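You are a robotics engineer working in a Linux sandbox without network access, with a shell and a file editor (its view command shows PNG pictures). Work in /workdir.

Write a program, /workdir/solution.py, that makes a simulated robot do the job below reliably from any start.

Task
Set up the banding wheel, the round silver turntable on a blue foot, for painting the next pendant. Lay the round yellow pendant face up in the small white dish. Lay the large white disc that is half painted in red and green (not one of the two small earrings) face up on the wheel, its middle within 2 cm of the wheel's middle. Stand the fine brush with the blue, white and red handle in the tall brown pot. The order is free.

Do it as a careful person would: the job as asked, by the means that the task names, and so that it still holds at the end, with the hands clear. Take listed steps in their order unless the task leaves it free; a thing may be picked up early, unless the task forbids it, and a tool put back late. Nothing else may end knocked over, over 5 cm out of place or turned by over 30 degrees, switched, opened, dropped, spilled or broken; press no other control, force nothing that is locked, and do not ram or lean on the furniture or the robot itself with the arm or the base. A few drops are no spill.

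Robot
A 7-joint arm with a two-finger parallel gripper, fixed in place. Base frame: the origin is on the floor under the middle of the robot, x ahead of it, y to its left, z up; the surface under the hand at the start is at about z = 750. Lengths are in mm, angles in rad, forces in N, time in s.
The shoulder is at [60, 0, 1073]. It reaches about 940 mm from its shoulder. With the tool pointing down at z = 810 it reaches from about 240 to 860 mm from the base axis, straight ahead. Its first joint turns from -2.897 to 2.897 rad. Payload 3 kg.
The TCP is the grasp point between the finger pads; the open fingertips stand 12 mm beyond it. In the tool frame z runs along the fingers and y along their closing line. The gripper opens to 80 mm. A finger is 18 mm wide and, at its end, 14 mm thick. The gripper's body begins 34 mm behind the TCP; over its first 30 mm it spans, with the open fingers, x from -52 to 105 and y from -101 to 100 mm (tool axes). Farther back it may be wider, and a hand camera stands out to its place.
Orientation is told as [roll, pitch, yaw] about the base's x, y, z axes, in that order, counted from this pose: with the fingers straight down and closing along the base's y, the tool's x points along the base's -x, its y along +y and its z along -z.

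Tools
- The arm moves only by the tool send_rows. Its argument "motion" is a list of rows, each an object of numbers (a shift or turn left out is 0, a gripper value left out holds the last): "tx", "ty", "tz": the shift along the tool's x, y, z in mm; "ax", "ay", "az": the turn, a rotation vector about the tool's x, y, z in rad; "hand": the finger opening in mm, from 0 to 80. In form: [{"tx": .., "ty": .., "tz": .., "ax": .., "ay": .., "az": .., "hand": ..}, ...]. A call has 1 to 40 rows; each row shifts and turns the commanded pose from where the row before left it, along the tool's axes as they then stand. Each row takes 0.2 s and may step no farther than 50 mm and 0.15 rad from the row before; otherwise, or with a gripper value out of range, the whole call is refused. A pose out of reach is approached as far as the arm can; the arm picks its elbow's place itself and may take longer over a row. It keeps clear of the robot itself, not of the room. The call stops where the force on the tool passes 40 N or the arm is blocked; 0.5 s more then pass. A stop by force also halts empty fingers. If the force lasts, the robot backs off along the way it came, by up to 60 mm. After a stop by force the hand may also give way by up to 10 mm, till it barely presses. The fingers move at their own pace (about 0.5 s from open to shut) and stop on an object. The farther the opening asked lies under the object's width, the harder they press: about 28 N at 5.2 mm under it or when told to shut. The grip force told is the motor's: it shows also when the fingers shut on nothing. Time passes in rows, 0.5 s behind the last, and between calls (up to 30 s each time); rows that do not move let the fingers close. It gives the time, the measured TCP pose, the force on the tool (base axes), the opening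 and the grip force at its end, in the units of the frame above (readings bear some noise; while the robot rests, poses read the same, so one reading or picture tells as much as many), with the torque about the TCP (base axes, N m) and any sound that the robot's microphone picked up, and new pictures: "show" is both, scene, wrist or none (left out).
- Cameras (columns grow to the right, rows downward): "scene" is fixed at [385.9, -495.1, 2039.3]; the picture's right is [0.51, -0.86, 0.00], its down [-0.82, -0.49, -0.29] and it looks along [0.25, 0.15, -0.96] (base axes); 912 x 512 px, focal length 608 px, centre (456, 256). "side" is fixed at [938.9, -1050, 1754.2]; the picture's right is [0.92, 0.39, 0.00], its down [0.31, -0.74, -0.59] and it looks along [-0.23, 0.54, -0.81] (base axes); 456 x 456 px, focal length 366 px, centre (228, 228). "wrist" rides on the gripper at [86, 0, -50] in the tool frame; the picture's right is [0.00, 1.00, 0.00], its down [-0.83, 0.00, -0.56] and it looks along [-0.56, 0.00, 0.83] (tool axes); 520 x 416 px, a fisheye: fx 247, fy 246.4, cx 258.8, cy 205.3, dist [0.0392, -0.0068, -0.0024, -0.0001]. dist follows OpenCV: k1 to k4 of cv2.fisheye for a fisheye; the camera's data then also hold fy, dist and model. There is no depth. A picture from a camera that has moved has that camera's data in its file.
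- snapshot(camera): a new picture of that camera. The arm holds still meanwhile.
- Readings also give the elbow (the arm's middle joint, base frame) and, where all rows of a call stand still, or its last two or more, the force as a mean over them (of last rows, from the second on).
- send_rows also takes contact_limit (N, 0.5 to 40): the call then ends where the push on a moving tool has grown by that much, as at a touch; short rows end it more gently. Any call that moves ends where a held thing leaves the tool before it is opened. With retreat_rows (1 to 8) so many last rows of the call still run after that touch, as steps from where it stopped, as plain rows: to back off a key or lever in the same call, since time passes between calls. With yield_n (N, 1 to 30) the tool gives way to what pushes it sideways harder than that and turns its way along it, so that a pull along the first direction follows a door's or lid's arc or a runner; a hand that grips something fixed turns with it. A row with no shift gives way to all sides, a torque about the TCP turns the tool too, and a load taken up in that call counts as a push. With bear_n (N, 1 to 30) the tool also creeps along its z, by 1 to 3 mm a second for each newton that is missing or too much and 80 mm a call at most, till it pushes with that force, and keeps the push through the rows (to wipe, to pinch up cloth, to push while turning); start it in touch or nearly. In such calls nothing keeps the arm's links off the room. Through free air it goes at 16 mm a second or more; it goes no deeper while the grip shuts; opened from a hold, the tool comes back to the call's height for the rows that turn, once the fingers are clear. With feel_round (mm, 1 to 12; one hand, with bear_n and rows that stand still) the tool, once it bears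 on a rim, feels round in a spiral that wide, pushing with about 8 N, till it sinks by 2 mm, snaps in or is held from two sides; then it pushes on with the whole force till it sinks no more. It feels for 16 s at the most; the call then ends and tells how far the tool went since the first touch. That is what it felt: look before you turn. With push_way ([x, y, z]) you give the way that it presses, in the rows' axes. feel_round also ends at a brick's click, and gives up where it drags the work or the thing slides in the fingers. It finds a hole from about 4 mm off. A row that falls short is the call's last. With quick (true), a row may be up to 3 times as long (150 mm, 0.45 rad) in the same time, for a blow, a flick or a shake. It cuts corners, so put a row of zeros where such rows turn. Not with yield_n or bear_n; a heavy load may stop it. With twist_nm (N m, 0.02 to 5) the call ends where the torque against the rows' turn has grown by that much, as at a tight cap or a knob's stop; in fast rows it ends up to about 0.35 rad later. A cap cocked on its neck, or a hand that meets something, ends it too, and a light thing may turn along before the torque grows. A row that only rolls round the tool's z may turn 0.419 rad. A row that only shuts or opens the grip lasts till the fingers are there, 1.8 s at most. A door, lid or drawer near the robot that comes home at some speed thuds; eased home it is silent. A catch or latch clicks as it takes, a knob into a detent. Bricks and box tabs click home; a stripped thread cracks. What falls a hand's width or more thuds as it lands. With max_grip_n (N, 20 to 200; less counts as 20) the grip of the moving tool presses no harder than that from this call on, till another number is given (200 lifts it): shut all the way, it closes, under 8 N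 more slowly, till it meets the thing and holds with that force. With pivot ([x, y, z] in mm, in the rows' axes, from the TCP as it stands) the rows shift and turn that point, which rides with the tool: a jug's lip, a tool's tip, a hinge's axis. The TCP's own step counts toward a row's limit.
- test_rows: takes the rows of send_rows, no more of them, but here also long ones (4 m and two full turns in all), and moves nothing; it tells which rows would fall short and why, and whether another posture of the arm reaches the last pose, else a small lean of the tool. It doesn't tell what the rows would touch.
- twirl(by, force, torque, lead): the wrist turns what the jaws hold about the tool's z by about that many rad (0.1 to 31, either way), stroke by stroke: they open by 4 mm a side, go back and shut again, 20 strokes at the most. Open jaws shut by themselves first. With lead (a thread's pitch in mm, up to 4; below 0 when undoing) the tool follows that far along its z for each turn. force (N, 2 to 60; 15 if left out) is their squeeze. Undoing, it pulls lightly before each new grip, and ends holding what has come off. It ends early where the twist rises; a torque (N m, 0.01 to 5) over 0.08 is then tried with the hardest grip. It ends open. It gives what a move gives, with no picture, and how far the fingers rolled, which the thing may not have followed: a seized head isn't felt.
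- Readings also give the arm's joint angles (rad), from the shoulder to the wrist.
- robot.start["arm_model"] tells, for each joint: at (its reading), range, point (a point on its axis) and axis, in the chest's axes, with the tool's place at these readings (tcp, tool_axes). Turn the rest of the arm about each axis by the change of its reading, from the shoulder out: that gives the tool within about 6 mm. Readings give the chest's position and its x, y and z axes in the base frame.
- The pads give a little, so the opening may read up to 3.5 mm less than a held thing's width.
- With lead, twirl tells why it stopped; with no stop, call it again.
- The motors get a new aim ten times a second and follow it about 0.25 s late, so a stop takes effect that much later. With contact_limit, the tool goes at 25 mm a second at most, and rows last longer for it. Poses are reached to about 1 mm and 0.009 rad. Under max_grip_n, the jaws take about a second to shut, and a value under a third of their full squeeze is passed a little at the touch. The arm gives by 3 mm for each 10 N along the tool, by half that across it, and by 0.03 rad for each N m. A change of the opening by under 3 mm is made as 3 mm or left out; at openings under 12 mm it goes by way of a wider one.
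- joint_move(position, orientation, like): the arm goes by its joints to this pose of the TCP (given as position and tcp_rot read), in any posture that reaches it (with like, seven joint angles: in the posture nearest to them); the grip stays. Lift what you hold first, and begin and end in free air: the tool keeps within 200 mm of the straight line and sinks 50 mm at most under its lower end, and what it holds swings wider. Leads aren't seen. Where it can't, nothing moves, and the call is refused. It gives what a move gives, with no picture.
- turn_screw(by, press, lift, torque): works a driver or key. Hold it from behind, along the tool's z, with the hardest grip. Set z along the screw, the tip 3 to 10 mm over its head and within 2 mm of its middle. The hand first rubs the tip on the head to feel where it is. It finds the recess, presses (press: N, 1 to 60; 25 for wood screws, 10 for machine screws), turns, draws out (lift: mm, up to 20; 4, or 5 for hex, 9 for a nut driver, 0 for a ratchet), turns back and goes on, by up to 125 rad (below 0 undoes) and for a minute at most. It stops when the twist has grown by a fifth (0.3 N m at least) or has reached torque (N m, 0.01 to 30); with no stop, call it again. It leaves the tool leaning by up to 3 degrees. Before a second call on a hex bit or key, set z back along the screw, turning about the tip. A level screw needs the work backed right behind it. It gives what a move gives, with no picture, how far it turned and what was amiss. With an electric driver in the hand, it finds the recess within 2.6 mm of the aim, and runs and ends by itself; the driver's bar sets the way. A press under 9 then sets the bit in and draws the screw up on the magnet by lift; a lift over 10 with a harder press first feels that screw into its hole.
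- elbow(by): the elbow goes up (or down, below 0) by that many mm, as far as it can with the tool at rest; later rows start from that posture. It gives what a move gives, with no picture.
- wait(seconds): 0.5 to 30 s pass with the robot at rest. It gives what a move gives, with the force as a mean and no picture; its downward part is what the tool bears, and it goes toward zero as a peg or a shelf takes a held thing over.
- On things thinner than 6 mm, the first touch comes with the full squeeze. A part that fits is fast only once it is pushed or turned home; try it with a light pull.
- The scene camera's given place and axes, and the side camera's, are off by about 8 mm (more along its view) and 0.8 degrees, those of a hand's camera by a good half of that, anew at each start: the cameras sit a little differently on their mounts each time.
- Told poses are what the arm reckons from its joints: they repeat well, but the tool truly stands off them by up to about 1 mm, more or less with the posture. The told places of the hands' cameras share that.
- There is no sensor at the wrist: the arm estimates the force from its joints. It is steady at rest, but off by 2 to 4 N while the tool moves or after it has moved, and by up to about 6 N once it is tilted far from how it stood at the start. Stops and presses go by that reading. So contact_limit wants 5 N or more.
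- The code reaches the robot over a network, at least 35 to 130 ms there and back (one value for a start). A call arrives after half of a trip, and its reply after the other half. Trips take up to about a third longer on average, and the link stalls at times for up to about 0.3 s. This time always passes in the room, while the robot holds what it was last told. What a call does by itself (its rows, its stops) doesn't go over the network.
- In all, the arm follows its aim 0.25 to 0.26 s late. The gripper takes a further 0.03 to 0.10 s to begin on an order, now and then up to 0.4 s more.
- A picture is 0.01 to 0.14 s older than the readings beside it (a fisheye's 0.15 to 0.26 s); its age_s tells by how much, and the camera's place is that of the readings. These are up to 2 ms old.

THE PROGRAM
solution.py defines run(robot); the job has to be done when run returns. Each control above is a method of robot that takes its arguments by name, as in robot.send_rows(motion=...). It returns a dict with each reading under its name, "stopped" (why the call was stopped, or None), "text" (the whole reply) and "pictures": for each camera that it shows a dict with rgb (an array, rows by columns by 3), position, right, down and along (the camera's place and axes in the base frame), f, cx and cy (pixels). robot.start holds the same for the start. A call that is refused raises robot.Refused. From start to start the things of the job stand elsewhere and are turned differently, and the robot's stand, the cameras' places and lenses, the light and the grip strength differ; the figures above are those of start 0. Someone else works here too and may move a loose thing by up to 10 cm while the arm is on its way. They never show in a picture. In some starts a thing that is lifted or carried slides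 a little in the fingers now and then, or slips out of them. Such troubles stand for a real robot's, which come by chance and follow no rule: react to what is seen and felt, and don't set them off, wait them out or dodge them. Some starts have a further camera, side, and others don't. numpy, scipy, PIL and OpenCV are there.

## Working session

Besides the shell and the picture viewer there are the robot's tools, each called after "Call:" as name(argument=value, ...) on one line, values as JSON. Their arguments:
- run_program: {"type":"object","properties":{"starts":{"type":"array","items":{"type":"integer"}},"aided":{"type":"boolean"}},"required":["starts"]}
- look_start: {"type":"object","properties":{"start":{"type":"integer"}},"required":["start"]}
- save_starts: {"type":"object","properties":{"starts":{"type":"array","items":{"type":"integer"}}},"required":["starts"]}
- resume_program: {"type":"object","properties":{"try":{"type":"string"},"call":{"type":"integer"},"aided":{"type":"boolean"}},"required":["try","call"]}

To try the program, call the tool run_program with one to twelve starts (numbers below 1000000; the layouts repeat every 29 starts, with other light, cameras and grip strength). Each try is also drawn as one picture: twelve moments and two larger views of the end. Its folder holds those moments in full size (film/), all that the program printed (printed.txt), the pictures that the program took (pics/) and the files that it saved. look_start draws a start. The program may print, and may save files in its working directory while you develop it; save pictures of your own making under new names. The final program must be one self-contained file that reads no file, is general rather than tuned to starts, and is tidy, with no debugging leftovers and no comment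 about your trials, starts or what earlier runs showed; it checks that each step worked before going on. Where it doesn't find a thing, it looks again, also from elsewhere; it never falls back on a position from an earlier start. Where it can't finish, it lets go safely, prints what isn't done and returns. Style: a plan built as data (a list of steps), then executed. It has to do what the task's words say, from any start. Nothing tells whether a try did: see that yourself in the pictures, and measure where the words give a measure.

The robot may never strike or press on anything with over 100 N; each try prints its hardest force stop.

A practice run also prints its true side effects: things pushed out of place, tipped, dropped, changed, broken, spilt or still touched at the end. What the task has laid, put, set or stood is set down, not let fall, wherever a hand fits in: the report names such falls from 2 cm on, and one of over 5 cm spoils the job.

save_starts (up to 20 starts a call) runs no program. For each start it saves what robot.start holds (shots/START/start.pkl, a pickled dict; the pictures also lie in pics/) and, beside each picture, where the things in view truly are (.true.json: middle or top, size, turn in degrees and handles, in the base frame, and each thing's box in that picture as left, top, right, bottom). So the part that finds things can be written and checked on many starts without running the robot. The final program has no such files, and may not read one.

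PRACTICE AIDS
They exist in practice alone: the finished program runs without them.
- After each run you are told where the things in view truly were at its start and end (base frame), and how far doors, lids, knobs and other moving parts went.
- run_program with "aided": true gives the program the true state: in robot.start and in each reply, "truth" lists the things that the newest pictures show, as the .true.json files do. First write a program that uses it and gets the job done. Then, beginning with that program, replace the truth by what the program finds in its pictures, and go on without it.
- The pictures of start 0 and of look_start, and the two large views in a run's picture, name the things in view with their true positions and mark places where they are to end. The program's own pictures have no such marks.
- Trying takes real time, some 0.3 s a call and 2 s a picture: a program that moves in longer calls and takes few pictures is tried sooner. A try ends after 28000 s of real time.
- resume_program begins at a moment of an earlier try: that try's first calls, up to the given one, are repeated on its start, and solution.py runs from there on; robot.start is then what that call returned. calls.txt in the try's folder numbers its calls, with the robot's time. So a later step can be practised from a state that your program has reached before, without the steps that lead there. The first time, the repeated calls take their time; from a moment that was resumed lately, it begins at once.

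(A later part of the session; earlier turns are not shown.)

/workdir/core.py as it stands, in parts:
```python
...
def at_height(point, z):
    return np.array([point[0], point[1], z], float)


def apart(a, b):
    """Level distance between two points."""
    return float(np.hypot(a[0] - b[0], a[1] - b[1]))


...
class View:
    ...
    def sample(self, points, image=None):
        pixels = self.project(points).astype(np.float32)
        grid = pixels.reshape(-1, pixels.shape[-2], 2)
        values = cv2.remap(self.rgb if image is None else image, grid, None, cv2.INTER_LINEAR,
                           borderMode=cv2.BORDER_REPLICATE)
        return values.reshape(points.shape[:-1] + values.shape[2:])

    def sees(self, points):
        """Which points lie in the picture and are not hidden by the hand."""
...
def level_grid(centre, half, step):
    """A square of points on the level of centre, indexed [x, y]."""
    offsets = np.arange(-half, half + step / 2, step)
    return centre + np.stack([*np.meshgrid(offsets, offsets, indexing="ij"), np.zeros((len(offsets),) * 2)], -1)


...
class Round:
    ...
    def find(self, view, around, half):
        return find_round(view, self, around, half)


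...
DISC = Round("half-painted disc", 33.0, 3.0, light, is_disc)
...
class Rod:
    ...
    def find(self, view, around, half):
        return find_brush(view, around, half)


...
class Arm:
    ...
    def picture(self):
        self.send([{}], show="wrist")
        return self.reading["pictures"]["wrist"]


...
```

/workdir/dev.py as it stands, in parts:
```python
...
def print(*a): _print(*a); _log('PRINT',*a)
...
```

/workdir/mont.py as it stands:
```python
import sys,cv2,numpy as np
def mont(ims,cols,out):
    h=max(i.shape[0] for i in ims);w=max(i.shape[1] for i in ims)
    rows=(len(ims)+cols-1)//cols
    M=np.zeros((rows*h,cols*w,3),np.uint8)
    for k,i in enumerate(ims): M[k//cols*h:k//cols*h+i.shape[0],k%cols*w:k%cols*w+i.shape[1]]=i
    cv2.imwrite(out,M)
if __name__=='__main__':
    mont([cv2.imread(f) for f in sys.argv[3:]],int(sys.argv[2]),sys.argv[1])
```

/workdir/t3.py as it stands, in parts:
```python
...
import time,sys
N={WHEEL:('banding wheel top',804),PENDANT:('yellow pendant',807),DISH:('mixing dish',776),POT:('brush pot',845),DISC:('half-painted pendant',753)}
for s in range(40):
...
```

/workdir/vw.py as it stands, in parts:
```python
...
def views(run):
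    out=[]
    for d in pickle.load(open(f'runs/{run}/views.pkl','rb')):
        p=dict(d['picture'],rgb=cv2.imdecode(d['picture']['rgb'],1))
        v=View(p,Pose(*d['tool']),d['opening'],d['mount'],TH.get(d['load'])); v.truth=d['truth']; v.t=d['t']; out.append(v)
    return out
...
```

```bash
cd /workdir && cat src/d_brush.py src/e_clutter.py src/f_arm.py
```

```text
# ---------------------------------------------------------------------------------------------- the brush

@dataclass(frozen=True)
class Rod:
    """The brush. Places on it are counted from its middle toward the bristles."""
    name: str = "fine brush"
    half_length: float = 95.0
    height: float = 2.5
    opening: float = 17.0
    grip_widths: tuple = (1.8, 8.0)

    def footprint(self, sighting, margin):
        places, sides = np.meshgrid(np.linspace(-1, 1, 31) * (self.half_length + margin), [-margin, 0, margin])
        return (sighting.centre + np.outer(places, sighting.along) + np.outer(sides, np.cross(UP, sighting.along)))

    def find(self, view, around, half):
        return find_brush(view, around, half)


BRUSH = Rod()
RED_BAND, WHITE_BAND, BLUE_BAND = BANDS = (red, -95, -47), (light, -47, 32), (blue, 32, 67)


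def band_strip(view, band, centre, along, across):
    """A band's colour at the places of it that the view shows (rows), at these offsets to its left (columns)."""
    colour, first, last = band
    places = np.arange(first + 3, last - 2, 1.0)
    middle = centre + places[:, None] * along
    seen = view.sees(middle)
    strip = cv2.blur(colour(view.sample(middle[:, None] + across[:, None] * np.cross(UP, along))), (1, 7))
    return places[seen], strip[seen]


def band_contrast(view, band, centre, along):
    """How well the band stands out as a thin line over most of its length; None if it is out of sight."""
    places, strip = band_strip(view, band, centre, along, np.arange(-7.0, 8.0))
    if len(places) < 12:
        return None
    return np.percentile(strip[:, 6:9].max(1) - np.maximum(strip[:, :3].min(1), strip[:, -3:].min(1)), 35)


def fit_brush(view, centre, along):
    """Fits the brush's line to its red and blue bands, and its place on that line to their ends."""
    across = np.arange(-12, 12.1, 0.5)
    for _ in range(3):
        marks = []
        for band in (RED_BAND, BLUE_BAND):
            places, strip = band_strip(view, band, centre, along, across)
            if len(places) < 12:
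                return None
            profile = np.convolve(np.median(strip, 0), np.hanning(9), "same")
            ridge = profile[14:-14] - np.maximum(profile[4:-24], profile[24:-4])
            marks.append((places.mean(), across[14:-14][ridge.argmax()]))
        slope, side = np.polyfit(*np.transpose(marks), 1)
        centre, along = centre + side * np.cross(UP, along), heading(angle_of(along) + slope)
        places = np.arange(-125, 100, 0.5)
        line = view.sample(centre + places[:, None] * along)
        shifts, match = np.arange(-20, 20, 0.5), 0
        for colour, first, last in (RED_BAND, BLUE_BAND):
            total = np.cumsum(colour(line))
            for end, sign in ((first, 1), (last, -1)):
                before, at, after = (np.interp(end + shifts + step, places, total) for step in (-8, 0, 8))
                match = match + sign * (after - 2 * at + before)
        centre = centre + shifts[match.argmax()] * along
    on_red, on_white, on_blue = (band_contrast(view, band, centre, along) or 0.0 for band in BANDS)
    quality = min(on_red, on_blue, 4 * on_white)
    return Sighting(centre, quality, along=along) if quality > 0.07 else None


def find_brush(view, around, half):
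    """All sightings of the lying brush within half of around; the best first."""
    step = 1.5 if half < 250 else 2.0
    grid = level_grid(around, half + BRUSH.half_length, step)
    rgb, seen = view.sample(grid), view.sees(grid)
    wide = cv2.getStructuringElement(cv2.MORPH_ELLIPSE, (7, 7))
    thin = {colour: seen * np.minimum(cv2.morphologyEx(cv2.GaussianBlur(colour(rgb), (0, 0), 0.7),
                                                       cv2.MORPH_TOPHAT, wide), 0.15)
            for colour in (red, light, blue)}
    seeds = np.argwhere((thin[blue] > 0.04) & (thin[blue] == cv2.dilate(thin[blue], np.ones((2, 2)))))
    seeds = seeds[np.argsort(-thin[blue][tuple(seeds.T)])[:3000]]
    if not len(seeds):
        return []
    ways = heading(np.radians(np.arange(0, 360, 1.5)))
    seed_place = np.mean(BLUE_BAND[1:])

    def strength(colour, first, last):
        cells = [(seeds[:, None] + ways[:, :2] * (place - seed_place) / step).astype(np.float32)
                 for place in np.linspace(first + 4, last - 4, 6)]
        values = [cv2.remap(thin[colour], cell[..., 1], cell[..., 0], cv2.INTER_LINEAR) for cell in cells]
        return (np.mean(values, 0) + np.min(values, 0)) / 2

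    score = np.minimum(strength(*RED_BAND), strength(*BLUE_BAND)) * (0.03 + strength(*WHITE_BAND))
    found = []
    for _ in range(8):
        seed, way = np.unravel_index(score.argmax(), score.shape)
        found.append(fit_brush(view, grid[tuple(seeds[seed])] - seed_place * ways[way], ways[way]))
        score[np.linalg.norm(seeds - seeds[seed], axis=1) * step < 30] = 0
    return sorted(filter(None, found), key=lambda sighting: -sighting.quality)


def brush_droop(view, place, least):
    """The angle, from the tool's -x toward its z, at which the handle leaves the fingers.

    The brush is held near that place, with its bristles toward the camera.
    """
    droops, helds = np.arange(least, 1.5, 0.017), place + np.arange(-21, 22, 3.0)
    places = np.arange(-95, 95.1, 2.5)
    to_bristles = np.stack([np.cos(droops), 0 * droops, -np.sin(droops)], -1)
    axis = NIP + to_bristles[:, None, None] * (places - helds[:, None])[..., None]
    pixels = view.project(view.tool.to_base(axis))
    weight = np.minimum(np.linalg.norm(np.gradient(pixels, axis=2), axis=-1), 4.0)
    weight *= ~behind_gripper(axis - view.tool.to_tool(view.origin)) * np.where(places < RED_BAND[2], 4, 1)
    best = -np.inf
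    for aside in (-1.0, 0.0, 1.0):
        middle, left, right = (view.sample(view.tool.to_base(axis + [0, aside + y, 0])) for y in (0, -4.5, 4.5))
        evidence = np.minimum(*(np.abs(middle - side).max(-1) for side in (left, right))) / (middle.max(-1) + 25)
        for colour, first, last in BANDS:
            ridge = colour(middle) - np.maximum(colour(left), colour(right))
            evidence = np.where((places >= first) & (places < last), ridge, evidence)
        match = ((np.clip(evidence, 0, 0.2) - 0.07) * weight).sum(2) - 0.005 * (helds - place) ** 2
        best = np.maximum(best, match.max(1))
    return droops[best.argmax()]


def brush_stands_in(view, pot):
    """Whether the brush's white and blue bands show on some line from the pot's floor over its rim."""
    foot = at_height(pot, TABLE + FLOOR)[None, None] + 27 * AROUND[::2, None]
    along = pot + 28 * heading(np.linspace(0, 2 * np.pi, 144)) - foot
    along /= np.linalg.norm(along, axis=-1, keepdims=True)
    across = np.cross(along, pot - view.origin)
    across /= np.linalg.norm(across, axis=-1, keepdims=True) + 1e-9
    contrasts = []
    for colour, first, last in ((light, -10, WHITE_BAND[2]), BLUE_BAND):
        places = BRUSH.half_length + np.linspace(first + 6, last - 6, 6)
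        line = foot[:, :, None] + along[:, :, None] * places[:, None]
        middle, left, right = (colour(view.sample(line + across[:, :, None] * side)) for side in (0, -6, 6))
        contrasts.append(np.median(middle - np.maximum(left, right), -1))
    return np.min(contrasts, 0).max() > 0.12


# ------------------------------------------------------------------------------------------------ clutter

class Clutter:
    """Where something stands on the table: at the points through which no view sees bare table."""

    def __init__(self, views, without):
        self.views = views
        self.masks = [self.covered(view, without) for view in views]

    @staticmethod
    def covered(view, without):
        rgb = cv2.GaussianBlur(view.rgb, (0, 0), 1.0)
        crack = cv2.morphologyEx(light(rgb), cv2.MORPH_BLACKHAT, np.ones((13, 13)))
        mask = (off_grey(rgb) > 0.06) | (np.abs(blue(rgb)) > 0.3) | (light(rgb) > 0.2) | (crack > 0.17)
        mask = cv2.morphologyEx(mask.astype(np.uint8), cv2.MORPH_CLOSE, np.ones((5, 5)))
        cv2.fillConvexPoly(mask, cv2.convexHull(np.rint(view.project(without)).astype(np.int32)), 0)
        return mask.astype(np.float32)

    def at(self, points):
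        """1 where a point is taken or was not seen, 0 where it is free."""
        return np.min([np.where(view.sees(points), view.sample(points, mask), 1.0)
                       for view, mask in zip(self.views, self.masks)], 0)


# ------------------------------------------------------------------------------------------------ the arm

def box_surface(xs, ys, zs):
    """Points about 9 mm apart on the faces of a box."""
    ticks = [np.linspace(low, high, int((high - low) / 9) + 2) for low, high in (xs, ys, zs)]
    points = np.stack(np.meshgrid(*ticks), -1).reshape(-1, 3)
    return points[((points == points.min(0)) | (points == points.max(0))).any(1)]


HAND_BODY = np.vstack([box_surface((-32, 32), (-102, 102), (-106, -34)),
                       box_surface((-52, -32), (-22, 22), (-80, -34)),
                       box_surface((32, 105), (-18, 18), (-70, -34))])


def fingers(opening):
    one = np.vstack([box_surface((-9, 9), (opening / 2, opening / 2 + 14), (-6, 12)),
                     box_surface((-9, 9), (opening / 2, opening / 2 + 28), (-34, -14))])
    return np.vstack([one, one * [1, -1, 1]])


def wrist_at(pose):
    """The middle of the wrist: 207 mm behind the TCP and 88 mm off the tool's axis, toward the shoulder."""
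    toward = pose.to_tool(SHOULDER)[:2]
    return pose.to_base([*(88 * toward / np.linalg.norm(toward)), -207])


def stretch(pose):
    return float(np.linalg.norm(wrist_at(pose) - SHOULDER))


def wrist_underside(pose):
    wrist = wrist_at(pose)
    return wrist - 60 * UP + level_grid(np.zeros(3), 75, 25).reshape(-1, 3) - 20 * heading(bearing(wrist))


class Slip(Trouble):
    def __init__(self, thing):
        super().__init__(f"the {thing.name} left the fingers")
        self.thing = thing


class Arm:
    """Moves the tool through poses, and knows what the fingers hold."""

    def __init__(self, robot):
        self.robot = robot
        self.reading = robot.start
        self.load = None

    @property
    def pose(self):
        turn = Rotation.from_euler("xyz", self.reading["tcp_rot"]).as_matrix()
        pose = Pose.from_axes(self.reading["position"], turn @ np.diag([-1.0, 1.0, -1.0]))
        return Pose(pose.point, wrap(pose.yaw, bearing(pose.point) - 2.35), pose.tilt, pose.roll)

    @property
    def opening(self):
        return self.reading["width"]

    def rows(self, goals, paces, turn_pace=0.1, ramp=()):
        """Rows that lead through the goals, each at its pace in mm a row; ramp eases every start and stop."""
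        rows, here = [], self.pose
        for goal, pace in zip(goals, np.broadcast_to(paces, len(goals))):
            span = max(np.linalg.norm(goal.point - here.point) / pace,
                       np.linalg.norm(goal.angles - here.angles) / turn_pace)
            steps = np.array([*ramp, *[1.0] * (int(max(0, span - 2 * sum(ramp))) + 1), *ramp[::-1]])
            for there in [here.toward(goal, share) for share in np.cumsum(steps) / steps.sum()]:
                turn = Rotation.from_matrix(here.axes.T @ there.axes).as_rotvec()
                rows.append(dict(zip(("tx", "ty", "tz", "ax", "ay", "az"),
                                     map(float, [*here.to_tool(there.point), *turn]))))
                here = there
        return rows

    def can_follow(self, *goals):
        return "every row is in reach" in self.robot.test_rows(motion=self.rows(goals, 120, 0.35))

    def send(self, rows, **options):
        """Runs the rows; tells whether they ran to their end."""
        self.reading = self.robot.send_rows(motion=rows, **options)
        if self.load and not self.grips(self.load):
            lost, self.load = self.load, None
            raise Slip(lost)
        return not self.reading["stopped"]

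    def grips(self, thing):
        narrowest, widest = thing.grip_widths
        return narrowest < self.opening < widest

    def move(self, *goals):
        """Goes through the goals in free air."""
        rows = self.rows(goals, *((25, 0.1) if self.load else (40, 0.13)), ramp=(0.25, 0.6))
        for first in range(0, len(rows), 40):
            if not self.send(rows[first:first + 40]):
                raise Trouble(f"the arm stopped: {self.reading['stopped']}")

    def lower(self, pose, beyond=0.0):
        """Feels its way down to the pose, and so much beyond; returns how far above the pose it came to rest.

        The force reading jumps when a move begins, so an early touch counts once it is felt twice at one height.
        """
        gap = np.inf
        for _ in range(6):
            near = [pose.shifted(6 * UP)] if beyond and self.pose.point[2] > pose.point[2] + 8 else []
            rows = self.rows([*near, pose.shifted(-beyond * UP)], [*[5.0] * len(near), 1.5 if beyond else 5.0])
            arrived = self.send(rows[:40], contact_limit=6) and len(rows) <= 40
            before, gap = gap, self.pose.point[2] - pose.point[2]
            if arrived or gap < 1.5 or before - gap < 1.5:
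                break
        return gap

    def set_fingers(self, opening):
        self.load = None
        if abs(opening - self.opening) > 2:
            self.send([{"hand": float(opening)}])

    def grip(self, thing):
        self.send([{"hand": thing.grip_widths[1] + 4}, {"hand": 0.0}, {}])
        if not self.grips(thing):
            width = self.opening
            self.set_fingers(thing.opening)
            raise Trouble(f"the fingers closed to {width:.0f} mm, which is not the {thing.name}")
        self.load = thing

    def picture(self):
        self.send([{}], show="wrist")
        return self.reading["pictures"]["wrist"]
```

```bash
cd /workdir && cat src/g_bench.py src/h_job.py
```

```text
# ----------------------------------------------------------------------------------- looking and getting about

WHEEL_TOP = TABLE + WHEEL.height
HOLDERS = (WHEEL, DISH, POT)


class Bench:
    """What is known of the things on the table, and the ways to look for them and to move above them."""

    def __init__(self, robot):
        self.robot, self.arm = robot, Arm(robot)
        self.home = self.arm.pose
        self.overviews = {name: View(picture) for name, picture in robot.start["pictures"].items() if name != "wrist"}
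        self.mount_error = np.zeros(6)
        self.view = None
        self.known = {}
        self.skyline = TABLE + POT.height
        self.hang = 0.0
        self.failed_grasps = []

    def clear_height(self, pose):
        """The height at which the hand, turned like this, passes over everything, even if the brush swings down."""
        depth = -(np.vstack([HAND_BODY, fingers(80)]) @ pose.axes[2]).min()
        return self.skyline + 20 + max(depth, self.hang if self.arm.load is BRUSH else 0.0)

    def way_to(self, goal):
        """Up, and across to the goal or to where it is safe above it; far out, the hand comes in to turn."""
        here, shares = self.arm.pose, np.linspace(0, 1, 9)
        height = max(self.clear_height(here.toward(goal, share)) for share in shares)
        begin, end = (pose.raised_to(max(height, pose.point[2])) for pose in (here, goal))
        way = [begin] if here.point[2] < height - 3 else []
        if max(stretch(begin.toward(end, share)) for share in shares) > max(695, stretch(begin), stretch(end)) + 1:
            way += [begin.drawn_in(570), end.drawn_in(570)]
        return [*way, end]

    def travel(self, goal):
        way = self.way_to(goal)
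        if not way[-1].is_near(self.arm.pose):
            self.arm.move(*way)

    def look(self):
        """Takes a picture from the wrist, and keeps track of the wheel, the dish and the pot if they are near."""
        self.view = View(self.arm.picture(), self.arm.pose, self.arm.opening, self.mount_error, self.arm.load)
        for holder in HOLDERS:
            if holder in self.known and apart(self.view.origin, self.known[holder].centre) < 250:
                self.spot(self.view, holder, self.known[holder].centre)
        return self.view

    def look_at(self, place, turn=0.0):
        """Looks down on a place from a little nearer the robot, with the hand turned by so much."""
        way = bearing(place)
        height = max(895, place[2] + 100, self.clear_height(Pose(place, way)))
        reach = apart(place, SHOULDER) - 0.4 * (height - place[2] - 90)
        self.travel(Pose(at_height(SHOULDER + heading(way) * np.clip(reach, 330, 750), height), way + turn))
        return self.look()

    def ground(self, point):
        on_wheel = WHEEL in self.known and apart(point, self.known[WHEEL].centre) < WHEEL.radius
        return WHEEL_TOP if on_wheel else TABLE

    def spot(self, view, thing, around, half=130):
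        """Finds the thing near a place in a wrist view and notes where it is; None if it is not there."""
        if thing in HOLDERS:
            found = thing.find(view, at_height(around, TABLE + thing.height), half)
        else:
            found = [sighting for level in (TABLE, WHEEL_TOP)
                     for sighting in thing.find(view, at_height(around, level + thing.height), half)
                     if self.ground(sighting.centre) == level]
        if not found:
            return None
        self.known[thing] = max(found, key=lambda sighting: sighting.quality)
        return self.known[thing]

    def hints(self, thing):
        """Places where the fixed cameras seem to show the thing."""
        for view in self.overviews.values():
            found = thing.find(view, at_height(SHOULDER + [450, 0, 0], TABLE + thing.height), 750)
            yield from [sighting.centre for sighting in found if apart(sighting.centre, SHOULDER) < 1000][:2]

    def places_to_look(self, thing):
        """Where it was last; where the fixed cameras show it, with the arm here and there; then everywhere."""
        if thing in self.known:
            yield self.known[thing].centre
        else:
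            yield from self.hints(thing)
        for arm_aside in (False, True):
            if arm_aside:
                self.travel(self.home)
            self.overviews = {name: View(self.robot.snapshot(camera=name)["pictures"][name]) for name in self.overviews}
            yield from self.hints(thing)
        for reach, angles in ((640, np.linspace(-1.0, 1.2, 7)), (420, np.linspace(1.2, -1.0, 5))):
            yield from (at_height(SHOULDER + reach * heading(angle), TABLE + 100) for angle in angles)

    def views_of(self, thing):
        """Locates the thing, and gives that view of it and then, as they are asked for, two from other sides."""
        centre = self.locate(thing).centre
        yield self.view
        yield from (self.look_at(centre, turn) for turn in (-1.3, 1.4))

    def locate(self, thing):
        """Searches for the thing till the wrist camera has seen it from close above."""
        if not self.arm.load:
            self.arm.set_fingers(80)
        for place in self.places_to_look(thing):
            sighting = self.spot(self.look_at(place), thing, place, 240)
            if sighting and apart(sighting.centre, place) > 70:
                sighting = self.spot(self.look_at(sighting.centre), thing, sighting.centre)
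            if sighting:
                return sighting
        raise Trouble(f"the {thing.name} is nowhere to be seen")

    def survey(self, thing):
        """Looks at a lying thing from three sides; returns where it is and what stands around it."""
        views, sightings = [], []
        for view in self.views_of(thing):
            views.append(view)
            sightings += filter(None, [self.spot(view, thing, self.known[thing].centre)])
            if sightings and self.ground(sightings[0].centre) == WHEEL_TOP:
                return sightings[0], None
        centres = np.array([sighting.centre for sighting in sightings])
        if not sightings or np.ptp(centres, axis=0).max() > 9:
            raise Trouble(f"the {thing.name} has moved")
        mean = self.known[thing] = Sighting(centres.mean(0), 1.0, along=sightings[0].along)
        return mean, Clutter(views, thing.footprint(mean, 5))

    def room_for(self, points, but=None):
        """The least distance from these points to the wheel, the dish and the pot."""
        room = np.inf
        for holder in HOLDERS:
            if holder in self.known and holder is not but:
                centre = self.known[holder].centre
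                aside = np.linalg.norm(points[:, :2] - centre[:2], axis=1) - holder.radius
                room = min(room, np.hypot(np.maximum(aside, 0), np.maximum(points[:, 2] - centre[2], 0)).min())
        return room

    def rate(self, pose, opening, clutter=None, touching=None):
        """The cost of a pose for being far out or close to other things; infinite if it cannot be taken."""
        if stretch(pose) > 708:
            return np.inf
        body, tips = pose.to_base(HAND_BODY), pose.to_base(fingers(opening + 4))
        room = min(self.room_for(np.vstack([body, wrist_underside(pose)])), self.room_for(tips, but=touching),
                   body[:, 2].min() - TABLE)
        if room < 5:
            return np.inf
        cost = (max(0.0, stretch(pose) - 675) / 12) ** 2 + (max(0.0, 30 - room) / 6) ** 2
        cost += 8 * sum(apart(pose.point, failed.point) < 10 and abs(np.sin(pose.yaw - failed.yaw)) < 0.4
                        for failed in self.failed_grasps)
        for points, weight in ((tips, 1.0), (body - 4 * UP, 0.3)):
            low = points[points[:, 2] < TABLE + 42]
            if clutter and len(low):
                cost += weight * clutter.at(np.maximum(low, [-np.inf, -np.inf, TABLE + 2])).sum()
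        return cost

    def choose(self, options, what):
        """The cheapest of the (cost, pose, ...) options that the arm can get to."""
        for option in sorted((option for option in options if option[0] < np.inf), key=lambda o: o[0])[:25]:
            if self.arm.can_follow(*self.way_to(option[1]), option[1]):
                return option[1:]
        raise Trouble(f"the hand cannot get at {what}")


# ------------------------------------------------------------------------------------------------ the job

IN_DISH, ON_WHEEL = 14.0, 12.0    # how far from its holder's middle a pendant may lie


def yaws_at(point):
    """The turns of the hand that the wrist allows above this point, each with a small cost."""
    return [(0.3 * (turn - 0.6) ** 2, bearing(point) + turn) for turn in np.arange(-1.8, 3.4, 0.15)]


def pinch(point, ground, yaw, tilt):
    """The pose at which the fingertips touch the ground on both sides of a point."""
    nip = Pose(np.zeros(3), yaw, tilt).to_base(NIP - [6 * np.sign(tilt), 0, 0])
    return Pose(at_height(point - nip, ground + 0.5 + 12 * np.cos(tilt) + 9 * abs(np.sin(tilt))), yaw, tilt)


def brush_pinch(centre, along, place, tilt, reverse=False):
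    """The pinch at a place on the lying brush, with the camera toward the bristles unless reversed."""
    point = centre + place * along
    yaw = wrap(angle_of(along if reverse else -along), bearing(point) - 2.35)
    return pinch(point, centre[2] - BRUSH.height, yaw, tilt)


def handle_end(length, droop):
    """Where the end of the held brush's handle is, in the tool's frame."""
    return NIP + length * np.array([-np.cos(droop), 0, np.sin(droop)])


# Grips on the brush as (cost, place, tilt, reverse). Only those near the ferrule let the handle reach the pot's
# floor; the others serve to shift the brush to where the hand has room for such a grip.
STANDING_GRIPS = [(abs(place - 52) / 6 + 10 * abs(tilt + 0.2), place, tilt, False)
                  for place in (46, 52, 57) for tilt in (-0.1, -0.2, -0.28)]
SHIFTING_GRIPS = [(14 + abs(place) / 25 + 6 * abs(tilt), place, tilt, reverse) for reverse in (False, True)
                  for place in range(-65, 60, 8) for tilt in (-0.2, 0.0, 0.2, 0.35, 0.5)]


class Job(Bench):
    """The steps of the job and their checks."""

    def __init__(self, robot):
        super().__init__(robot)
        self.measured = False
        self.taken_from = None

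    def measure_wheel(self):
        """Finds the wheel, and from three views of its edge how the wrist camera truly sits."""
        centre = self.locate(WHEEL).centre
        views = [self.view, self.look_at(centre + 45 * UP, -1.3), self.look_at(centre - 15 * UP, 1.4)]
        sightings = [self.spot(view, WHEEL, centre) for view in views]
        if None in sightings:
            raise Trouble("the wheel's edge does not show")
        mount_error, centre, misfit = fit_mount(views, [sighting.edge for sighting in sightings], centre)
        self.measured = misfit < 1.0
        if self.measured:
            self.mount_error, self.known[WHEEL] = mount_error, Sighting(centre, 1.0)

    def pick_up(self, thing, sighting, grasp):
        """Goes down on the thing, sees that it is still there, and grips it."""
        self.travel(grasp)
        self.arm.set_fingers(thing.opening)
        self.failed_grasps.append(grasp)
        if self.arm.lower(grasp.shifted(35 * UP)) > 4:
            raise Trouble(f"the hand met something above the {thing.name}")
        now = self.spot(self.look(), thing, sighting.centre)
        if now and apart(now.centre, sighting.centre) > 9:
            raise Trouble(f"the {thing.name} has moved")
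        if self.arm.lower(grasp, beyond=4) > 2:
            raise Trouble(f"the hand met something beside the {thing.name}")
        self.arm.grip(thing)
        self.taken_from, self.failed_grasps = grasp, []

    def put_down(self, pose):
        """Lays the load on the bare surface at this pose and lets go."""
        self.travel(pose)
        self.arm.lower(pose, beyond=4)
        self.let_go(self.arm.load.opening)

    def let_go(self, opening):
        self.arm.set_fingers(opening)
        self.travel(self.arm.pose)

    def take_flat(self, thing, sighting, clutter):
        """Picks up a pendant by its edge; on the wheel the fingers close along a spoke, so that it does not turn."""
        ground = self.ground(sighting.centre)
        under = WHEEL if ground == WHEEL_TOP else None
        spoke = sighting.centre - self.known[WHEEL].centre if under else np.zeros(3)
        options = []
        for cost, yaw in yaws_at(sighting.centre):
            for tilt in (0.0, -0.15, -0.27, 0.15, 0.3, 0.45, 0.6):
                grasp = pinch(sighting.centre, ground, yaw, tilt)
                options.append((cost + 12 * abs(tilt) + abs(spoke @ heading(yaw)) / 4
                                + self.rate(grasp, thing.opening, clutter, under), grasp))
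        self.pick_up(thing, sighting, *self.choose(options, f"the {thing.name}"))

    def lay_flat(self, thing, holder, leans, spread):
        """Sets the held pendant down on the middle of the holder, leaning it by one of leans if need be."""
        for _ in range(4):
            centre = self.known[holder].centre
            options = []
            for cost, yaw in yaws_at(centre):
                for lean in leans:
                    pose = pinch(centre, centre[2], yaw, self.taken_from.tilt + lean)
                    options.append((cost + 20 * abs(lean) + self.rate(pose, 2 * thing.radius + spread, None, holder),
                                    pose))
            pose, = self.choose(options, f"the {holder.name}")
            self.travel(pose)
            now = self.spot(self.look(), holder, centre) or self.locate(holder)
            if apart(now.centre, centre) > 8:
                continue
            self.travel(pose)
            gap = self.arm.lower(pose.shifted(now.centre - centre), beyond=9)
            if -8 < gap < 15 and rim_is_there(self.look(), holder, now.centre):
                self.let_go(2 * thing.radius + spread)
                self.known[thing] = Sighting(now.centre, 0.0)
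                return
        raise Trouble(f"the {thing.name} could not be set down on the {holder.name}")

    def lay_pendant(self):
        pendant, clutter = self.survey(PENDANT)
        if apart(pendant.centre, self.known[DISH].centre) > IN_DISH:
            self.take_flat(PENDANT, pendant, clutter)
            self.lay_flat(PENDANT, DISH, leans=(0.0, -0.15, 0.15, -0.3, 0.3), spread=6)

    def lay_disc(self):
        if PENDANT in self.known and self.ground(self.known[PENDANT].centre) == WHEEL_TOP:
            raise Trouble("the wheel is not free")
        disc, clutter = self.survey(DISC)
        if apart(disc.centre, self.known[WHEEL].centre) > ON_WHEEL:
            self.take_flat(DISC, disc, clutter)
            self.lay_flat(DISC, WHEEL, leans=(0.0,), spread=12)

    def lies_on(self, thing, holder, within):
        """Whether the thing shows its painted face in the middle of the holder."""
        for view in self.views_of(holder):
            centre = self.known[holder].centre
            sighting = self.spot(view, thing, centre)
            if sighting:
                return apart(sighting.centre, centre) < within
        return False

    def take_brush(self):
        """Picks up the brush near its ferrule, if need be after shifting it; returns the place held."""
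        for _ in range(3):
            brush, clutter = self.survey(BRUSH)
            options = []
            for cost, *grip in STANDING_GRIPS + SHIFTING_GRIPS:
                grasp = brush_pinch(brush.centre, brush.along, *grip)
                options.append((cost + self.rate(grasp, BRUSH.opening, clutter, WHEEL), grasp, (cost, *grip)))
            grasp, grip = self.choose(options, "the brush")
            self.hang = 0.0
            if grip in STANDING_GRIPS:
                self.pick_up(BRUSH, brush, grasp)
                return grip[1]
            rest, self.known[BRUSH] = self.choose(self.brush_rests(brush, clutter, grip[1:]), "a free place")
            self.pick_up(BRUSH, brush, grasp)
            self.put_down(rest)
        raise Trouble("the brush lies where the hand cannot take it by its front end")

    def brush_rests(self, brush, clutter, grip):
        """Options for laying the brush, held by this grip, on bare table nearby with room for a standing grip."""
        rests = [Sighting(centre, 0.0, along=heading(bearing(centre) + np.pi + turn))
                 for centre in level_grid(at_height(brush.centre, TABLE + BRUSH.height), 160, 20).reshape(-1, 3)
                 for turn in np.linspace(-1.5, 1.5, 7)]
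        taken = clutter.at(np.array([BRUSH.footprint(rest, 14) for rest in rests])).sum(1)
        costs = 2 * taken + [apart(rest.centre, brush.centre) / 40 for rest in rests]
        for index in np.argsort(costs)[:400]:
            rest = rests[index]
            if self.room_for(BRUSH.footprint(rest, 14)) > 15:
                pose, regrasp = (brush_pinch(rest.centre, rest.along, *each) for each in (grip, (52, -0.2)))
                yield (costs[index] + sum(self.rate(each, BRUSH.opening + 6, clutter) for each in (pose, regrasp)),
                       pose, rest)

    def insertions(self, pot, end, droop):
        """Options for the pose at which the handle's end stands on the pot's floor and the brush leans a little."""
        for _, yaw in yaws_at(pot):
            for lean in (0.15, 0.25, 0.35, 0.0, -0.15, -0.3):
                pose = Pose(np.zeros(3), yaw, np.pi / 2 - lean - droop)
                foot = at_height(pot, TABLE + FLOOR) + heading(yaw) * POT.height * np.tan(lean) / 2
                pose = pose.shifted(foot - pose.to_base(end))
                turn = yaw - bearing(pot)
                cost = 12 * abs(lean - 0.15) + 4 * pose.tilt * min(abs(turn + 1.6), abs(turn - 2.3) + 0.3)
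                if -0.05 < pose.tilt < 1.3:
                    yield cost + self.rate(pose, 30), pose

    def stand_brush(self):
        """Stands the brush on the pot's floor, bristles up. It may swing in the fingers, so its angle is watched."""
        place = self.take_brush()
        length = BRUSH.half_length + place
        droop = least = -self.taken_from.tilt
        self.hang, centre = length + NIP[2], None
        for _ in range(6):
            if centre is None:
                centre = self.locate(POT).centre
                droop = brush_droop(self.view, place, least)
            end = handle_end(length, droop)
            pose, = self.choose(self.insertions(centre, end, droop), "the pot")
            self.travel(pose.shifted(centre + 30 * UP - pose.to_base(end)))
            before, droop = droop, brush_droop(self.look(), place, least)
            if abs(droop - before) > 0.07:
                continue
            if (pot_is_there(self.view, centre) and self.arm.lower(pose, beyond=9) < 25
                    and pot_is_there(self.look(), centre)):
                self.arm.set_fingers(30)
                self.skyline = TABLE + FLOOR + 2 * BRUSH.half_length
                self.arm.move(self.arm.pose.shifted(-80 * pose.axes[:, 2]))
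                return
            centre = None
        raise Trouble("the brush could not be stood in the pot")

    def brush_stands(self):
        return any(brush_stands_in(view, self.known[POT].centre) for view in self.views_of(POT))

    def back_off(self):
        """After trouble: lays any load back where it came from and lifts the hand clear."""
        try:
            if self.arm.load:
                self.put_down(self.taken_from)
            self.travel(self.arm.pose)
        except (Trouble, self.robot.Refused) as trouble:
            print(f"While backing off: {trouble}")

    def carry_out(self, step):
        """Does the step till its check holds, a few times at the most; tells whether it does."""
        for _ in range(6):
            try:
                step.do(self)
                if step.holds(self):
                    return True
                print(f"Again ({step.what}): the check failed")
            except (Trouble, self.robot.Refused) as trouble:
                print(f"Again ({step.what}): {trouble}")
                if isinstance(trouble, Slip):
                    self.known[trouble.thing] = Sighting(at_height(self.arm.pose.point, TABLE), 0.0)
                self.back_off()
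        return False

    def still_holds(self, step):
        try:
            return step.holds(self)
        except (Trouble, self.robot.Refused):
            self.back_off()
            return False


@dataclass(frozen=True)
class Step:
    what: str
    do: Callable
    holds: Callable


PLAN = [
    Step("measure the wheel", Job.measure_wheel, lambda job: job.measured),
    Step("find the dish", lambda job: job.locate(DISH), lambda job: DISH in job.known),
    Step("find the pot", lambda job: job.locate(POT), lambda job: POT in job.known),
    Step("lay the yellow pendant in the dish", Job.lay_pendant, lambda job: job.lies_on(PENDANT, DISH, IN_DISH)),
    Step("lay the half-painted disc on the wheel", Job.lay_disc, lambda job: job.lies_on(DISC, WHEEL, ON_WHEEL)),
    Step("stand the fine brush in the pot", Job.stand_brush, Job.brush_stands),
]


def run(robot):
    job = Job(robot)
    done = [job.carry_out(step) for step in PLAN]
    done = [worked and (job.still_holds(step) or job.carry_out(step)) for step, worked in zip(PLAN, done)]
    job.back_off()
    job.travel(job.home)
    for step, worked in zip(PLAN, done):
        if not worked:
            print(f"Not done: {step.what}")
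```

```bash
cd /workdir && cat dev.py vw.py geo.py; ls; ls runs
```

```text
# ===== development logging
import pickle as _pk, time as _tm
_LOG=[]; _OUT=[]
def _log(*a): _OUT.append(' '.join(str(x) for x in a))
def _truth(arm):
    return {x['name']:x for x in (arm.reading.get('truth') or []) if isinstance(x,dict)}
_send=Arm.send
def _send2(self,rows,**o):
    try: return _send(self,rows,**o)
    finally:
        r=self.reading;p=self.pose;self.n=getattr(self,'n',0)+1
        if 'show' not in o: _log('  t',r['t'],len(rows),'guard' if 'contact_limit' in o else '',np.round(p.point,1),np.round(np.degrees([p.yaw-bearing(p.point),p.tilt])),'w',r['width'],r['gripper_force'],'F',r['ft_force'],(r['stopped'] or '')[:60].replace('the force on the tool changed by as much','touch'),r.get('sound',''))
Arm.send=_send2
_look=Bench.look
def _look2(self):
    v=_look(self); _LOG.append(dict(picture=dict(v.picture,rgb=cv2.imencode('.png',v.picture['rgb'])[1]),tool=(v.tool.point,v.tool.yaw,v.tool.tilt,v.tool.roll),opening=v.opening,mount=self.mount_error,load=v.load and v.load.name,truth=_truth(self.arm),t=self.arm.reading['t']))
    _log('LOOK',len(_LOG)-1); return v
Bench.look=_look2
_spot=Bench.spot
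def _spot2(self,view,thing,around,half=130):
    s=_spot(self,view,thing,around,half)
    if thing not in HOLDERS or half!=130 or (s and self.arm.load): _log(' spot',thing.name,s and (np.round(s.centre,1),round(float(s.quality),2)))
    return s
Bench.spot=_spot2
_choose=Bench.choose
def _choose2(self,options,what):
    options=list(options); r=_choose(self,options,what); c=[o[0] for o in options if o[1] is r[0]][0]
    _log('CHOOSE',what,'cost',round(c,1),'rank',sum(o[0]<c for o in options),np.round(r[0].point),np.round(np.degrees([r[0].yaw-bearing(r[0].point),r[0].tilt])),'stretch',round(stretch(r[0])),r[1] if len(r)>1 and isinstance(r[1],tuple) else ''); return r
Bench.choose=_choose2
def _wrapf(n):
    f=globals()[n]
    def g(*a):
        r=f(*a); _log(' '+n,np.round(float(r),3) if not isinstance(r,tuple) else [np.round(x,3) for x in r]); return r
    globals()[n]=g
for _n in ('brush_droop','rim_is_there','pot_is_there','brush_stands_in','fit_mount'): _wrapf(_n)
_print=print
def print(*a): _print(*a); _log('PRINT',*a)
_run=run
def run(robot):
    try: _run(robot)
    finally:
        open('log.txt','w').write('\n'.join(_OUT)); _pk.dump(_LOG,open('views.pkl','wb'))
import pickle,glob,sys,numpy as np,cv2
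from core import *
from mont import mont
TH={t.name:t for t in (WHEEL,DISH,POT,PENDANT,DISC,BRUSH)}
def views(run):
    out=[]
    for d in pickle.load(open(f'runs/{run}/views.pkl','rb')):
        p=dict(d['picture'],rgb=cv2.imdecode(d['picture']['rgb'],1))
        v=View(p,Pose(*d['tool']),d['opening'],d['mount'],TH.get(d['load'])); v.truth=d['truth']; v.t=d['t']; out.append(v)
    return out
def pic(v,label='',pts=()):
    im=v.picture['rgb'][...,::-1].copy()
    for P in pts:
        for (x,y),s in zip(v.project(P),v.sees(P)): cv2.circle(im,(int(round(x)),int(round(y))),1,(0,255,0) if s else (0,0,255),-1)
    cv2.putText(im,str(label),(5,18),0,.6,(0,255,255),2); return im
if __name__=='__main__':
    V=views(sys.argv[1]); idx=[int(a) for a in sys.argv[2:]]
    mont([pic(V[i],i) for i in idx],min(3,len(idx)),'v/a.png')
import numpy as np,cv2,pickle,json
def project(cam,P):
    P=np.asarray(P,float); d=P-np.asarray(cam['position'])
    x,y,z=d@np.asarray(cam['right']),d@np.asarray(cam['down']),d@np.asarray(cam['along'])
    if cam.get('model')=='fisheye':
        r=np.hypot(x,y)+1e-9; th=np.arctan2(r,z); k=cam['dist']; t2=th*th
        td=th*(1+t2*(k[0]+t2*(k[1]+t2*(k[2]+t2*k[3]))))
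        return np.stack([cam['cx']+cam['f']*td*x/r,cam['cy']+cam['fy']*td*y/r],-1)
    return np.stack([cam['cx']+cam['f']*x/z,cam['cy']+cam['f']*y/z],-1)
def ray(cam,uv):
    uv=np.asarray(uv,float); x=(uv[...,0]-cam['cx'])/cam['f']; y=(uv[...,1]-cam['cy'])/cam.get('fy',cam['f'])
    if cam.get('model')=='fisheye':
        td=np.hypot(x,y)+1e-9; th=td.copy(); k=cam['dist']
        for _ in range(10):
            t2=th*th; th=td/(1+t2*(k[0]+t2*(k[1]+t2*(k[2]+t2*k[3]))))
        x,y,z=np.sin(th)*x/td,np.sin(th)*y/td,np.cos(th)
    else: z=np.ones_like(x)
    d=x[...,None]*np.asarray(cam['right'])+y[...,None]*np.asarray(cam['down'])+z[...,None]*np.asarray(cam['along'])
    return d/np.linalg.norm(d,axis=-1,keepdims=True)
def load(s):
    d=pickle.load(open(f'shots/{s}/start.pkl','rb')); T={}
    for c in d['pictures']:
        for t in json.load(open(f'shots/{s}/pics/000_{c}.true.json'))['things']: T[t['name']]=t
    return d,T
def frame(T):
    w=T['banding wheel top']; a=np.radians(w['yaw']+90); R=np.array([[np.cos(a),-np.sin(a)],[np.sin(a),np.cos(a)]])
    o=np.array(w['top'][:2])-R@[630,210]
    return R,o
core.py
dev.py
ds.py
geo.py
ik.py
lib0.py
mk.sh
mont.py
pics
runs
shots
solution.py
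src
start0
t1.py
t2.py
t3.py
t4.py
t5.py
t6.py
tab.py
v
vw.py
003_start0
004_start0
005_start17
006_start6
007_start17
007_start6
008_start0
008_start1
008_start11
008_start12
008_start16
008_start17
008_start2
008_start26
008_start3
008_start5
008_start7
008_start9
009_start6
010_start6
011_start0
011_start12
011_start17
011_start26
012_start26
013_start1
013_start2
013_start26
013_start3
013_start4
013_start5
013_start7
013_start8
```

View /workdir/start0/pics/000_scene.png

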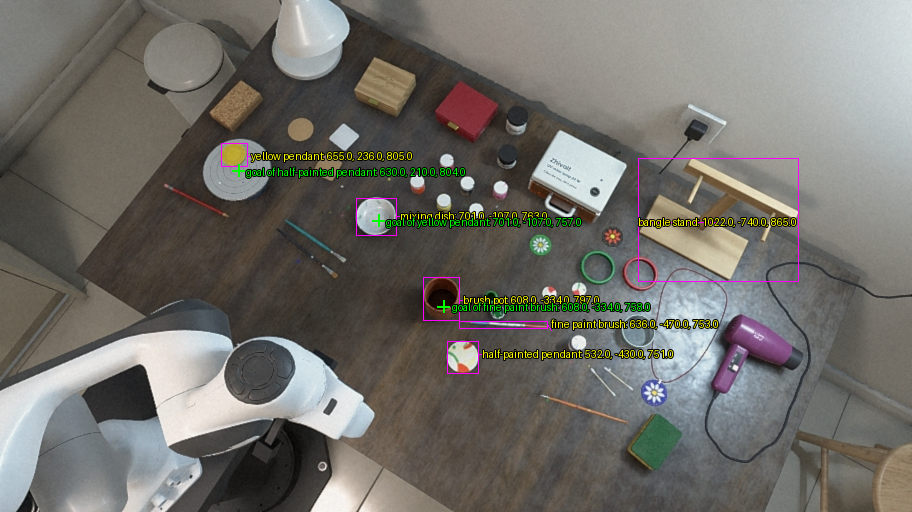

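```bash
cd /workdir && ls runs/013_start2 runs/013_start2/film | head -40; grep -n "PRINT\|LOOK\|spot\|CHOOSE" runs/013_start2/log.txt | head -80
```

```text
runs/013_start2:
calls.txt
film
film.png
log.txt
pics
printed.txt
solution.py
views.pkl

runs/013_start2/film:
00_0s.png
01_27s.png
02_59s.png
03_83s.png
04_104s.png
05_130s.png
06_167s.png
07_203s.png
08_249s.png
09_291s.png
10_350s.png
11_428s.png
2:LOOK 0
3: spot banding wheel (array([299.5, 669.9, 804. ]), 0.97)
5:LOOK 1
7:LOOK 2
11:LOOK 3
12: spot white dish (array([571.4, 480.9, 776. ]), 1.0)
14:LOOK 4
15: spot brown pot (array([615.3, 317.9, 845. ]), 0.88)
17:LOOK 5
18: spot yellow pendant (array([295.3, 694.3, 807. ]), 0.99)
19: spot yellow pendant (array([295.4, 694.3, 807. ]), 0.99)
20:CHOOSE the yellow pendant cost 0.6 rank 0 [295. 694. 816.] [112.   0.] stretch 647 
24:LOOK 6
25: spot yellow pendant (array([296.1, 693.9, 807. ]), 0.99)
28:CHOOSE the white dish cost 0.0 rank 0 [571. 478. 788.] [34.  0.] stretch 617 
30: spot white dish (array([572. , 480.6, 776. ]), 0.86)
31:LOOK 7
32: spot white dish (array([572. , 480.6, 776. ]), 0.86)
34:LOOK 8
40:LOOK 9
41: spot white dish (array([571.4, 481. , 776. ]), 1.0)
42: spot yellow pendant (array([573.4, 482.9, 753. ]), 0.99)
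44:LOOK 10
45: spot half-painted disc (array([644.7, 161.7, 753. ]), 0.98)
46: spot half-painted disc (array([644.7, 161.7, 753. ]), 0.98)
48:LOOK 11
49: spot half-painted disc (array([645.2, 161.6, 753. ]), 0.99)
51:LOOK 12
52: spot half-painted disc (array([645. , 160.8, 753. ]), 0.98)
53:CHOOSE the half-painted disc cost 0.0 rank 0 [645. 161. 762.] [34.  0.] stretch 529 
56:LOOK 13
57: spot half-painted disc (array([645.2, 162. , 753. ]), 0.99)
60:CHOOSE the banding wheel cost 0.0 rank 0 [297. 665. 816.] [34.  0.] stretch 620 
62:PRINT Again (lay the half-painted disc on the wheel): the half-painted disc left the fingers
65:LOOK 14
66: spot half-painted disc None
69:LOOK 15
70: spot half-painted disc None
72:LOOK 16
73: spot half-painted disc None
75:LOOK 17
76: spot half-painted disc None
78:LOOK 18
79: spot half-painted disc None
81:LOOK 19
82: spot half-painted disc None
84:LOOK 20
85: spot half-painted disc None
87:LOOK 21
88: spot half-painted disc None
90:LOOK 22
91: spot half-painted disc None
93:LOOK 23
94: spot half-painted disc None
96:LOOK 24
97: spot half-painted disc None
99:LOOK 25
100: spot half-painted disc None
102:LOOK 26
103: spot half-painted disc None
104:PRINT Again (lay the half-painted disc on the wheel): the half-painted disc is nowhere to be seen
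106:LOOK 27
107: spot half-painted disc None
110:LOOK 28
111: spot half-painted disc None
113:LOOK 29
114: spot half-painted disc None
116:LOOK 30
117: spot half-painted disc None
119:LOOK 31
120: spot half-painted disc None
122:LOOK 32
123: spot half-painted disc None
125:LOOK 33
126: spot half-painted disc None
128:LOOK 34
129: spot half-painted disc None
131:LOOK 35
132: spot half-painted disc None
134:LOOK 36
```

```bash
cd /workdir && cat mont.py && cat > t7.py <<'E'
from vw import *
import os
ims=[];D=[]
for r in sorted(os.listdir('runs')):
    if not r[:3] in('011','012','013') or not os.path.exists(f'runs/{r}/views.pkl'): continue
    V=views(r)
    n=0
    for i,v in enumerate(V):
        t=v.truth.get('half-painted pendant')
        if not t: continue
        c=np.array(t.get('middle') or t.get('top'))
        if abs(c[2]-805.5)<2 and v.load is None and apart(v.origin,c)<150 and v.sees(c[None])[0]:
            c=at_height(c,807)
            f=DISC.find(v,c,130)
            print(r,i,np.round(c),f and (np.round(f[0].centre-c,1),round(f[0].quality,2)))
            if n<1:
                g=level_grid(c,55,0.5); im=v.sample(g,v.picture['rgb'])[...,::-1].copy(); cv2.putText(im,f'{r[4:]} {i}',(2,14),0,.5,(0,0,255),1); ims.append(im)
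            n+=1
mont(ims,4,'v/a.png')
E
python3 t7.py
```

```text
import sys,cv2,numpy as np
def mont(ims,cols,out):
    h=max(i.shape[0] for i in ims);w=max(i.shape[1] for i in ims)
    rows=(len(ims)+cols-1)//cols
    M=np.zeros((rows*h,cols*w,3),np.uint8)
    for k,i in enumerate(ims): M[k//cols*h:k//cols*h+i.shape[0],k%cols*w:k%cols*w+i.shape[1]]=i
    cv2.imwrite(out,M)
if __name__=='__main__':
    mont([cv2.imread(f) for f in sys.argv[3:]],int(sys.argv[2]),sys.argv[1])Traceback (most recent call last):
  File "/workdir/t7.py", line 12, in <module>
    if abs(c[2]-805.5)<2 and v.load is None and apart(v.origin,c)<150 and v.sees(c[None])[0]:
           ~^^^
IndexError: too many indices for array: array is 0-dimensional, but 1 were indexed
```

```bash
cd /workdir && python3 -c "
from vw import *
V=views('013_start2'); print(V[14].truth)"
```

```text
{'yellow pendant': {'name': 'yellow pendant', 'centre': [573.0, 481.0, 755.0], 'size': [56.0, 56.0, 3.0], 'yaw': -30.0, 'tilt': 0, 'foot_top_z': [754.0, 757.0]}, 'mixing dish': {'name': 'mixing dish', 'centre': [573.0, 481.0, 763.0], 'size': [88.0, 86.0, 26.0], 'yaw': -29.0, 'tilt': 0, 'foot_top_z': [750.0, 776.0]}, 'half-painted pendant': {'name': 'half-painted pendant', 'centre': [309.0, 668.0, 805.0], 'size': [66.0, 66.0, 3.0], 'yaw': -154.0, 'tilt': 0, 'foot_top_z': [804.0, 807.0]}, 'banding wheel top': {'name': 'banding wheel top', 'top': [297.0, 665.0, 804.0], 'size': [104.0, 104.0], 'yaw': -45.0}, 'fine paint brush': {'name': 'fine paint brush', 'centre': [782.0, 188.0, 753.0], 'size': [190.0, 5.0, 5.0], 'yaw': 162.0, 'tilt': 0, 'foot_top_z': [750.0, 755.0]}, 'brush pot': {'name': 'brush pot', 'centre': [617.0, 317.0, 797.0], 'size': [72.0, 72.0, 95.0], 'yaw': 6.0, 'tilt': 0, 'foot_top_z': [750.0, 845.0]}, 'bangle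 stand': {'name': 'bangle stand', 'centre': [1275.0, 247.0, 865.0], 'size': [220.0, 105.0, 230.0], 'yaw': 143.0, 'tilt': 0, 'foot_top_z': [750.0, 980.0]}, 'banding wheel': {'name': 'banding wheel', 'centre': [297.0, 665.0, 798.0], 'handles': [[244.0, 612.0, 800.0]], 'moves': 'turns', 'axis': [0.0, 0.0, 1.0], 'pivot': [297.0, 665.0, 790.0], 'now': -0.2, 'shut_open': [0.0, 360.0]}, 'banding wheel base': {'name': 'banding wheel base', 'centre': [297.0, 665.0, 768.0], 'size': [110.0, 110.0, 36.0], 'yaw': -45.0, 'tilt': 0, 'foot_top_z': [750.0, 786.0]}, 'pencil': {'name': 'pencil', 'centre': [184.0, 636.0, 754.0], 'size': [172.0, 8.0, 8.0], 'yaw': -41.0, 'tilt': 0, 'foot_top_z': [750.0, 758.0]}, 'round pendant blank': {'name': 'round pendant blank', 'centre': [445.0, 757.0, 751.0], 'size': [60.0, 60.0, 3.0], 'yaw': -30.0, 'tilt': 0, 'foot_top_z': [750.0, 753.0]}, 'sanding block': {'name': 'sanding block', 'centre': [311.0, 849.0, 765.0], 'size': [110.0, 62.0, 30.0], 'yaw': 39.0, 'tilt': 0, 'foot_top_z': [750.0, 780.0]}, 'square pendant blank': {'name': 'square pendant blank', 'centre': [541.0, 711.0, 752.0], 'size': [52.0, 52.0, 4.0], 'yaw': -54.0, 'tilt': 0, 'foot_top_z': [750.0, 754.0]}, 'resin brush': {'name': 'resin brush', 'centre': [426.0, 476.0, 753.0], 'size': [170.0, 8.0, 7.0], 'yaw': -49.0, 'tilt': 0, 'foot_top_z': [750.0, 757.0]}, 'flat paint brush': {'name': 'flat paint brush', 'centre': [403.0, 453.0, 754.0], 'size': [180.0, 9.0, 7.0], 'yaw': -53.0, 'tilt': 0, 'foot_top_z': [750.0, 757.0]}}
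```

```bash
cd /workdir && sed -i "s/t.get('middle') or t.get('top')/t['centre']/" t7.py && python3 t7.py
```

```text
011_start0 20 [628. 208. 807.] (array([1.3, 0.9, 0. ]), np.float64(0.87))
011_start0 34 [628. 208. 807.] (array([0.8, 0.4, 0. ]), np.float64(0.9))
011_start12 16 [368. 665. 807.] (array([0.1, 1.2, 0. ]), np.float64(0.79))
011_start12 27 [368. 665. 807.] (array([-0. ,  0.5,  0. ]), np.float64(0.82))
011_start17 21 [370. 594. 807.] (array([0.9, 0.8, 0. ]), np.float64(0.85))
011_start17 31 [370. 594. 807.] (array([ 0.2, -0.1,  0. ]), np.float64(0.85))
011_start26 16 [730. 209. 807.] (array([0.3, 0.8, 0. ]), np.float64(0.68))
011_start26 53 [730. 209. 807.] (array([0.6, 0.8, 0. ]), np.float64(0.66))
013_start1 17 [403. 629. 807.] []
013_start1 24 [403. 629. 807.] (array([-1.2,  0.8,  0. ]), np.float64(0.78))
013_start1 25 [403. 629. 807.] (array([-1.3,  0.8,  0. ]), np.float64(0.79))
013_start1 26 [403. 629. 807.] (array([-0.6,  0.6,  0. ]), np.float64(0.85))
013_start1 36 [403. 629. 807.] (array([-1.2,  0.4,  0. ]), np.float64(0.83))
013_start2 14 [309. 668. 807.] []
013_start26 20 [730. 210. 807.] (array([0.3, 0.5, 0. ]), np.float64(0.63))
013_start26 34 [730. 210. 807.] []
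013_start26 35 [730. 210. 807.] (array([-0.2,  0.3,  0. ]), np.float64(0.72))
013_start3 16 [332. 631. 807.] (array([0.5, 0.3, 0. ]), np.float64(0.66))
013_start3 30 [332. 631. 807.] (array([ 0.6, -0.5,  0. ]), np.float64(0.61))
013_start4 16 [333. 629. 807.] (array([-0.8,  0.4,  0. ]), np.float64(0.87))
013_start4 26 [333. 629. 807.] (array([-0.9,  0.2,  0. ]), np.float64(0.73))
013_start5 16 [298. 664. 807.] (array([0.8, 1.1, 0. ]), np.float64(0.71))
013_start5 31 [298. 664. 807.] (array([0.8, 0.6, 0. ]), np.float64(0.69))
013_start7 16 [296. 666. 807.] (array([ 1.8, -1.9,  0. ]), np.float64(0.83))
013_start7 73 [296. 666. 807.] (array([ 1.8, -2.2,  0. ]), np.float64(0.76))
013_start8 24 [630. 210. 807.] (array([ 0.7, -0.2,  0. ]), np.float64(0.79))
013_start8 38 [630. 210. 807.] (array([ 0.7, -0.8,  0. ]), np.float64(0.71))
```

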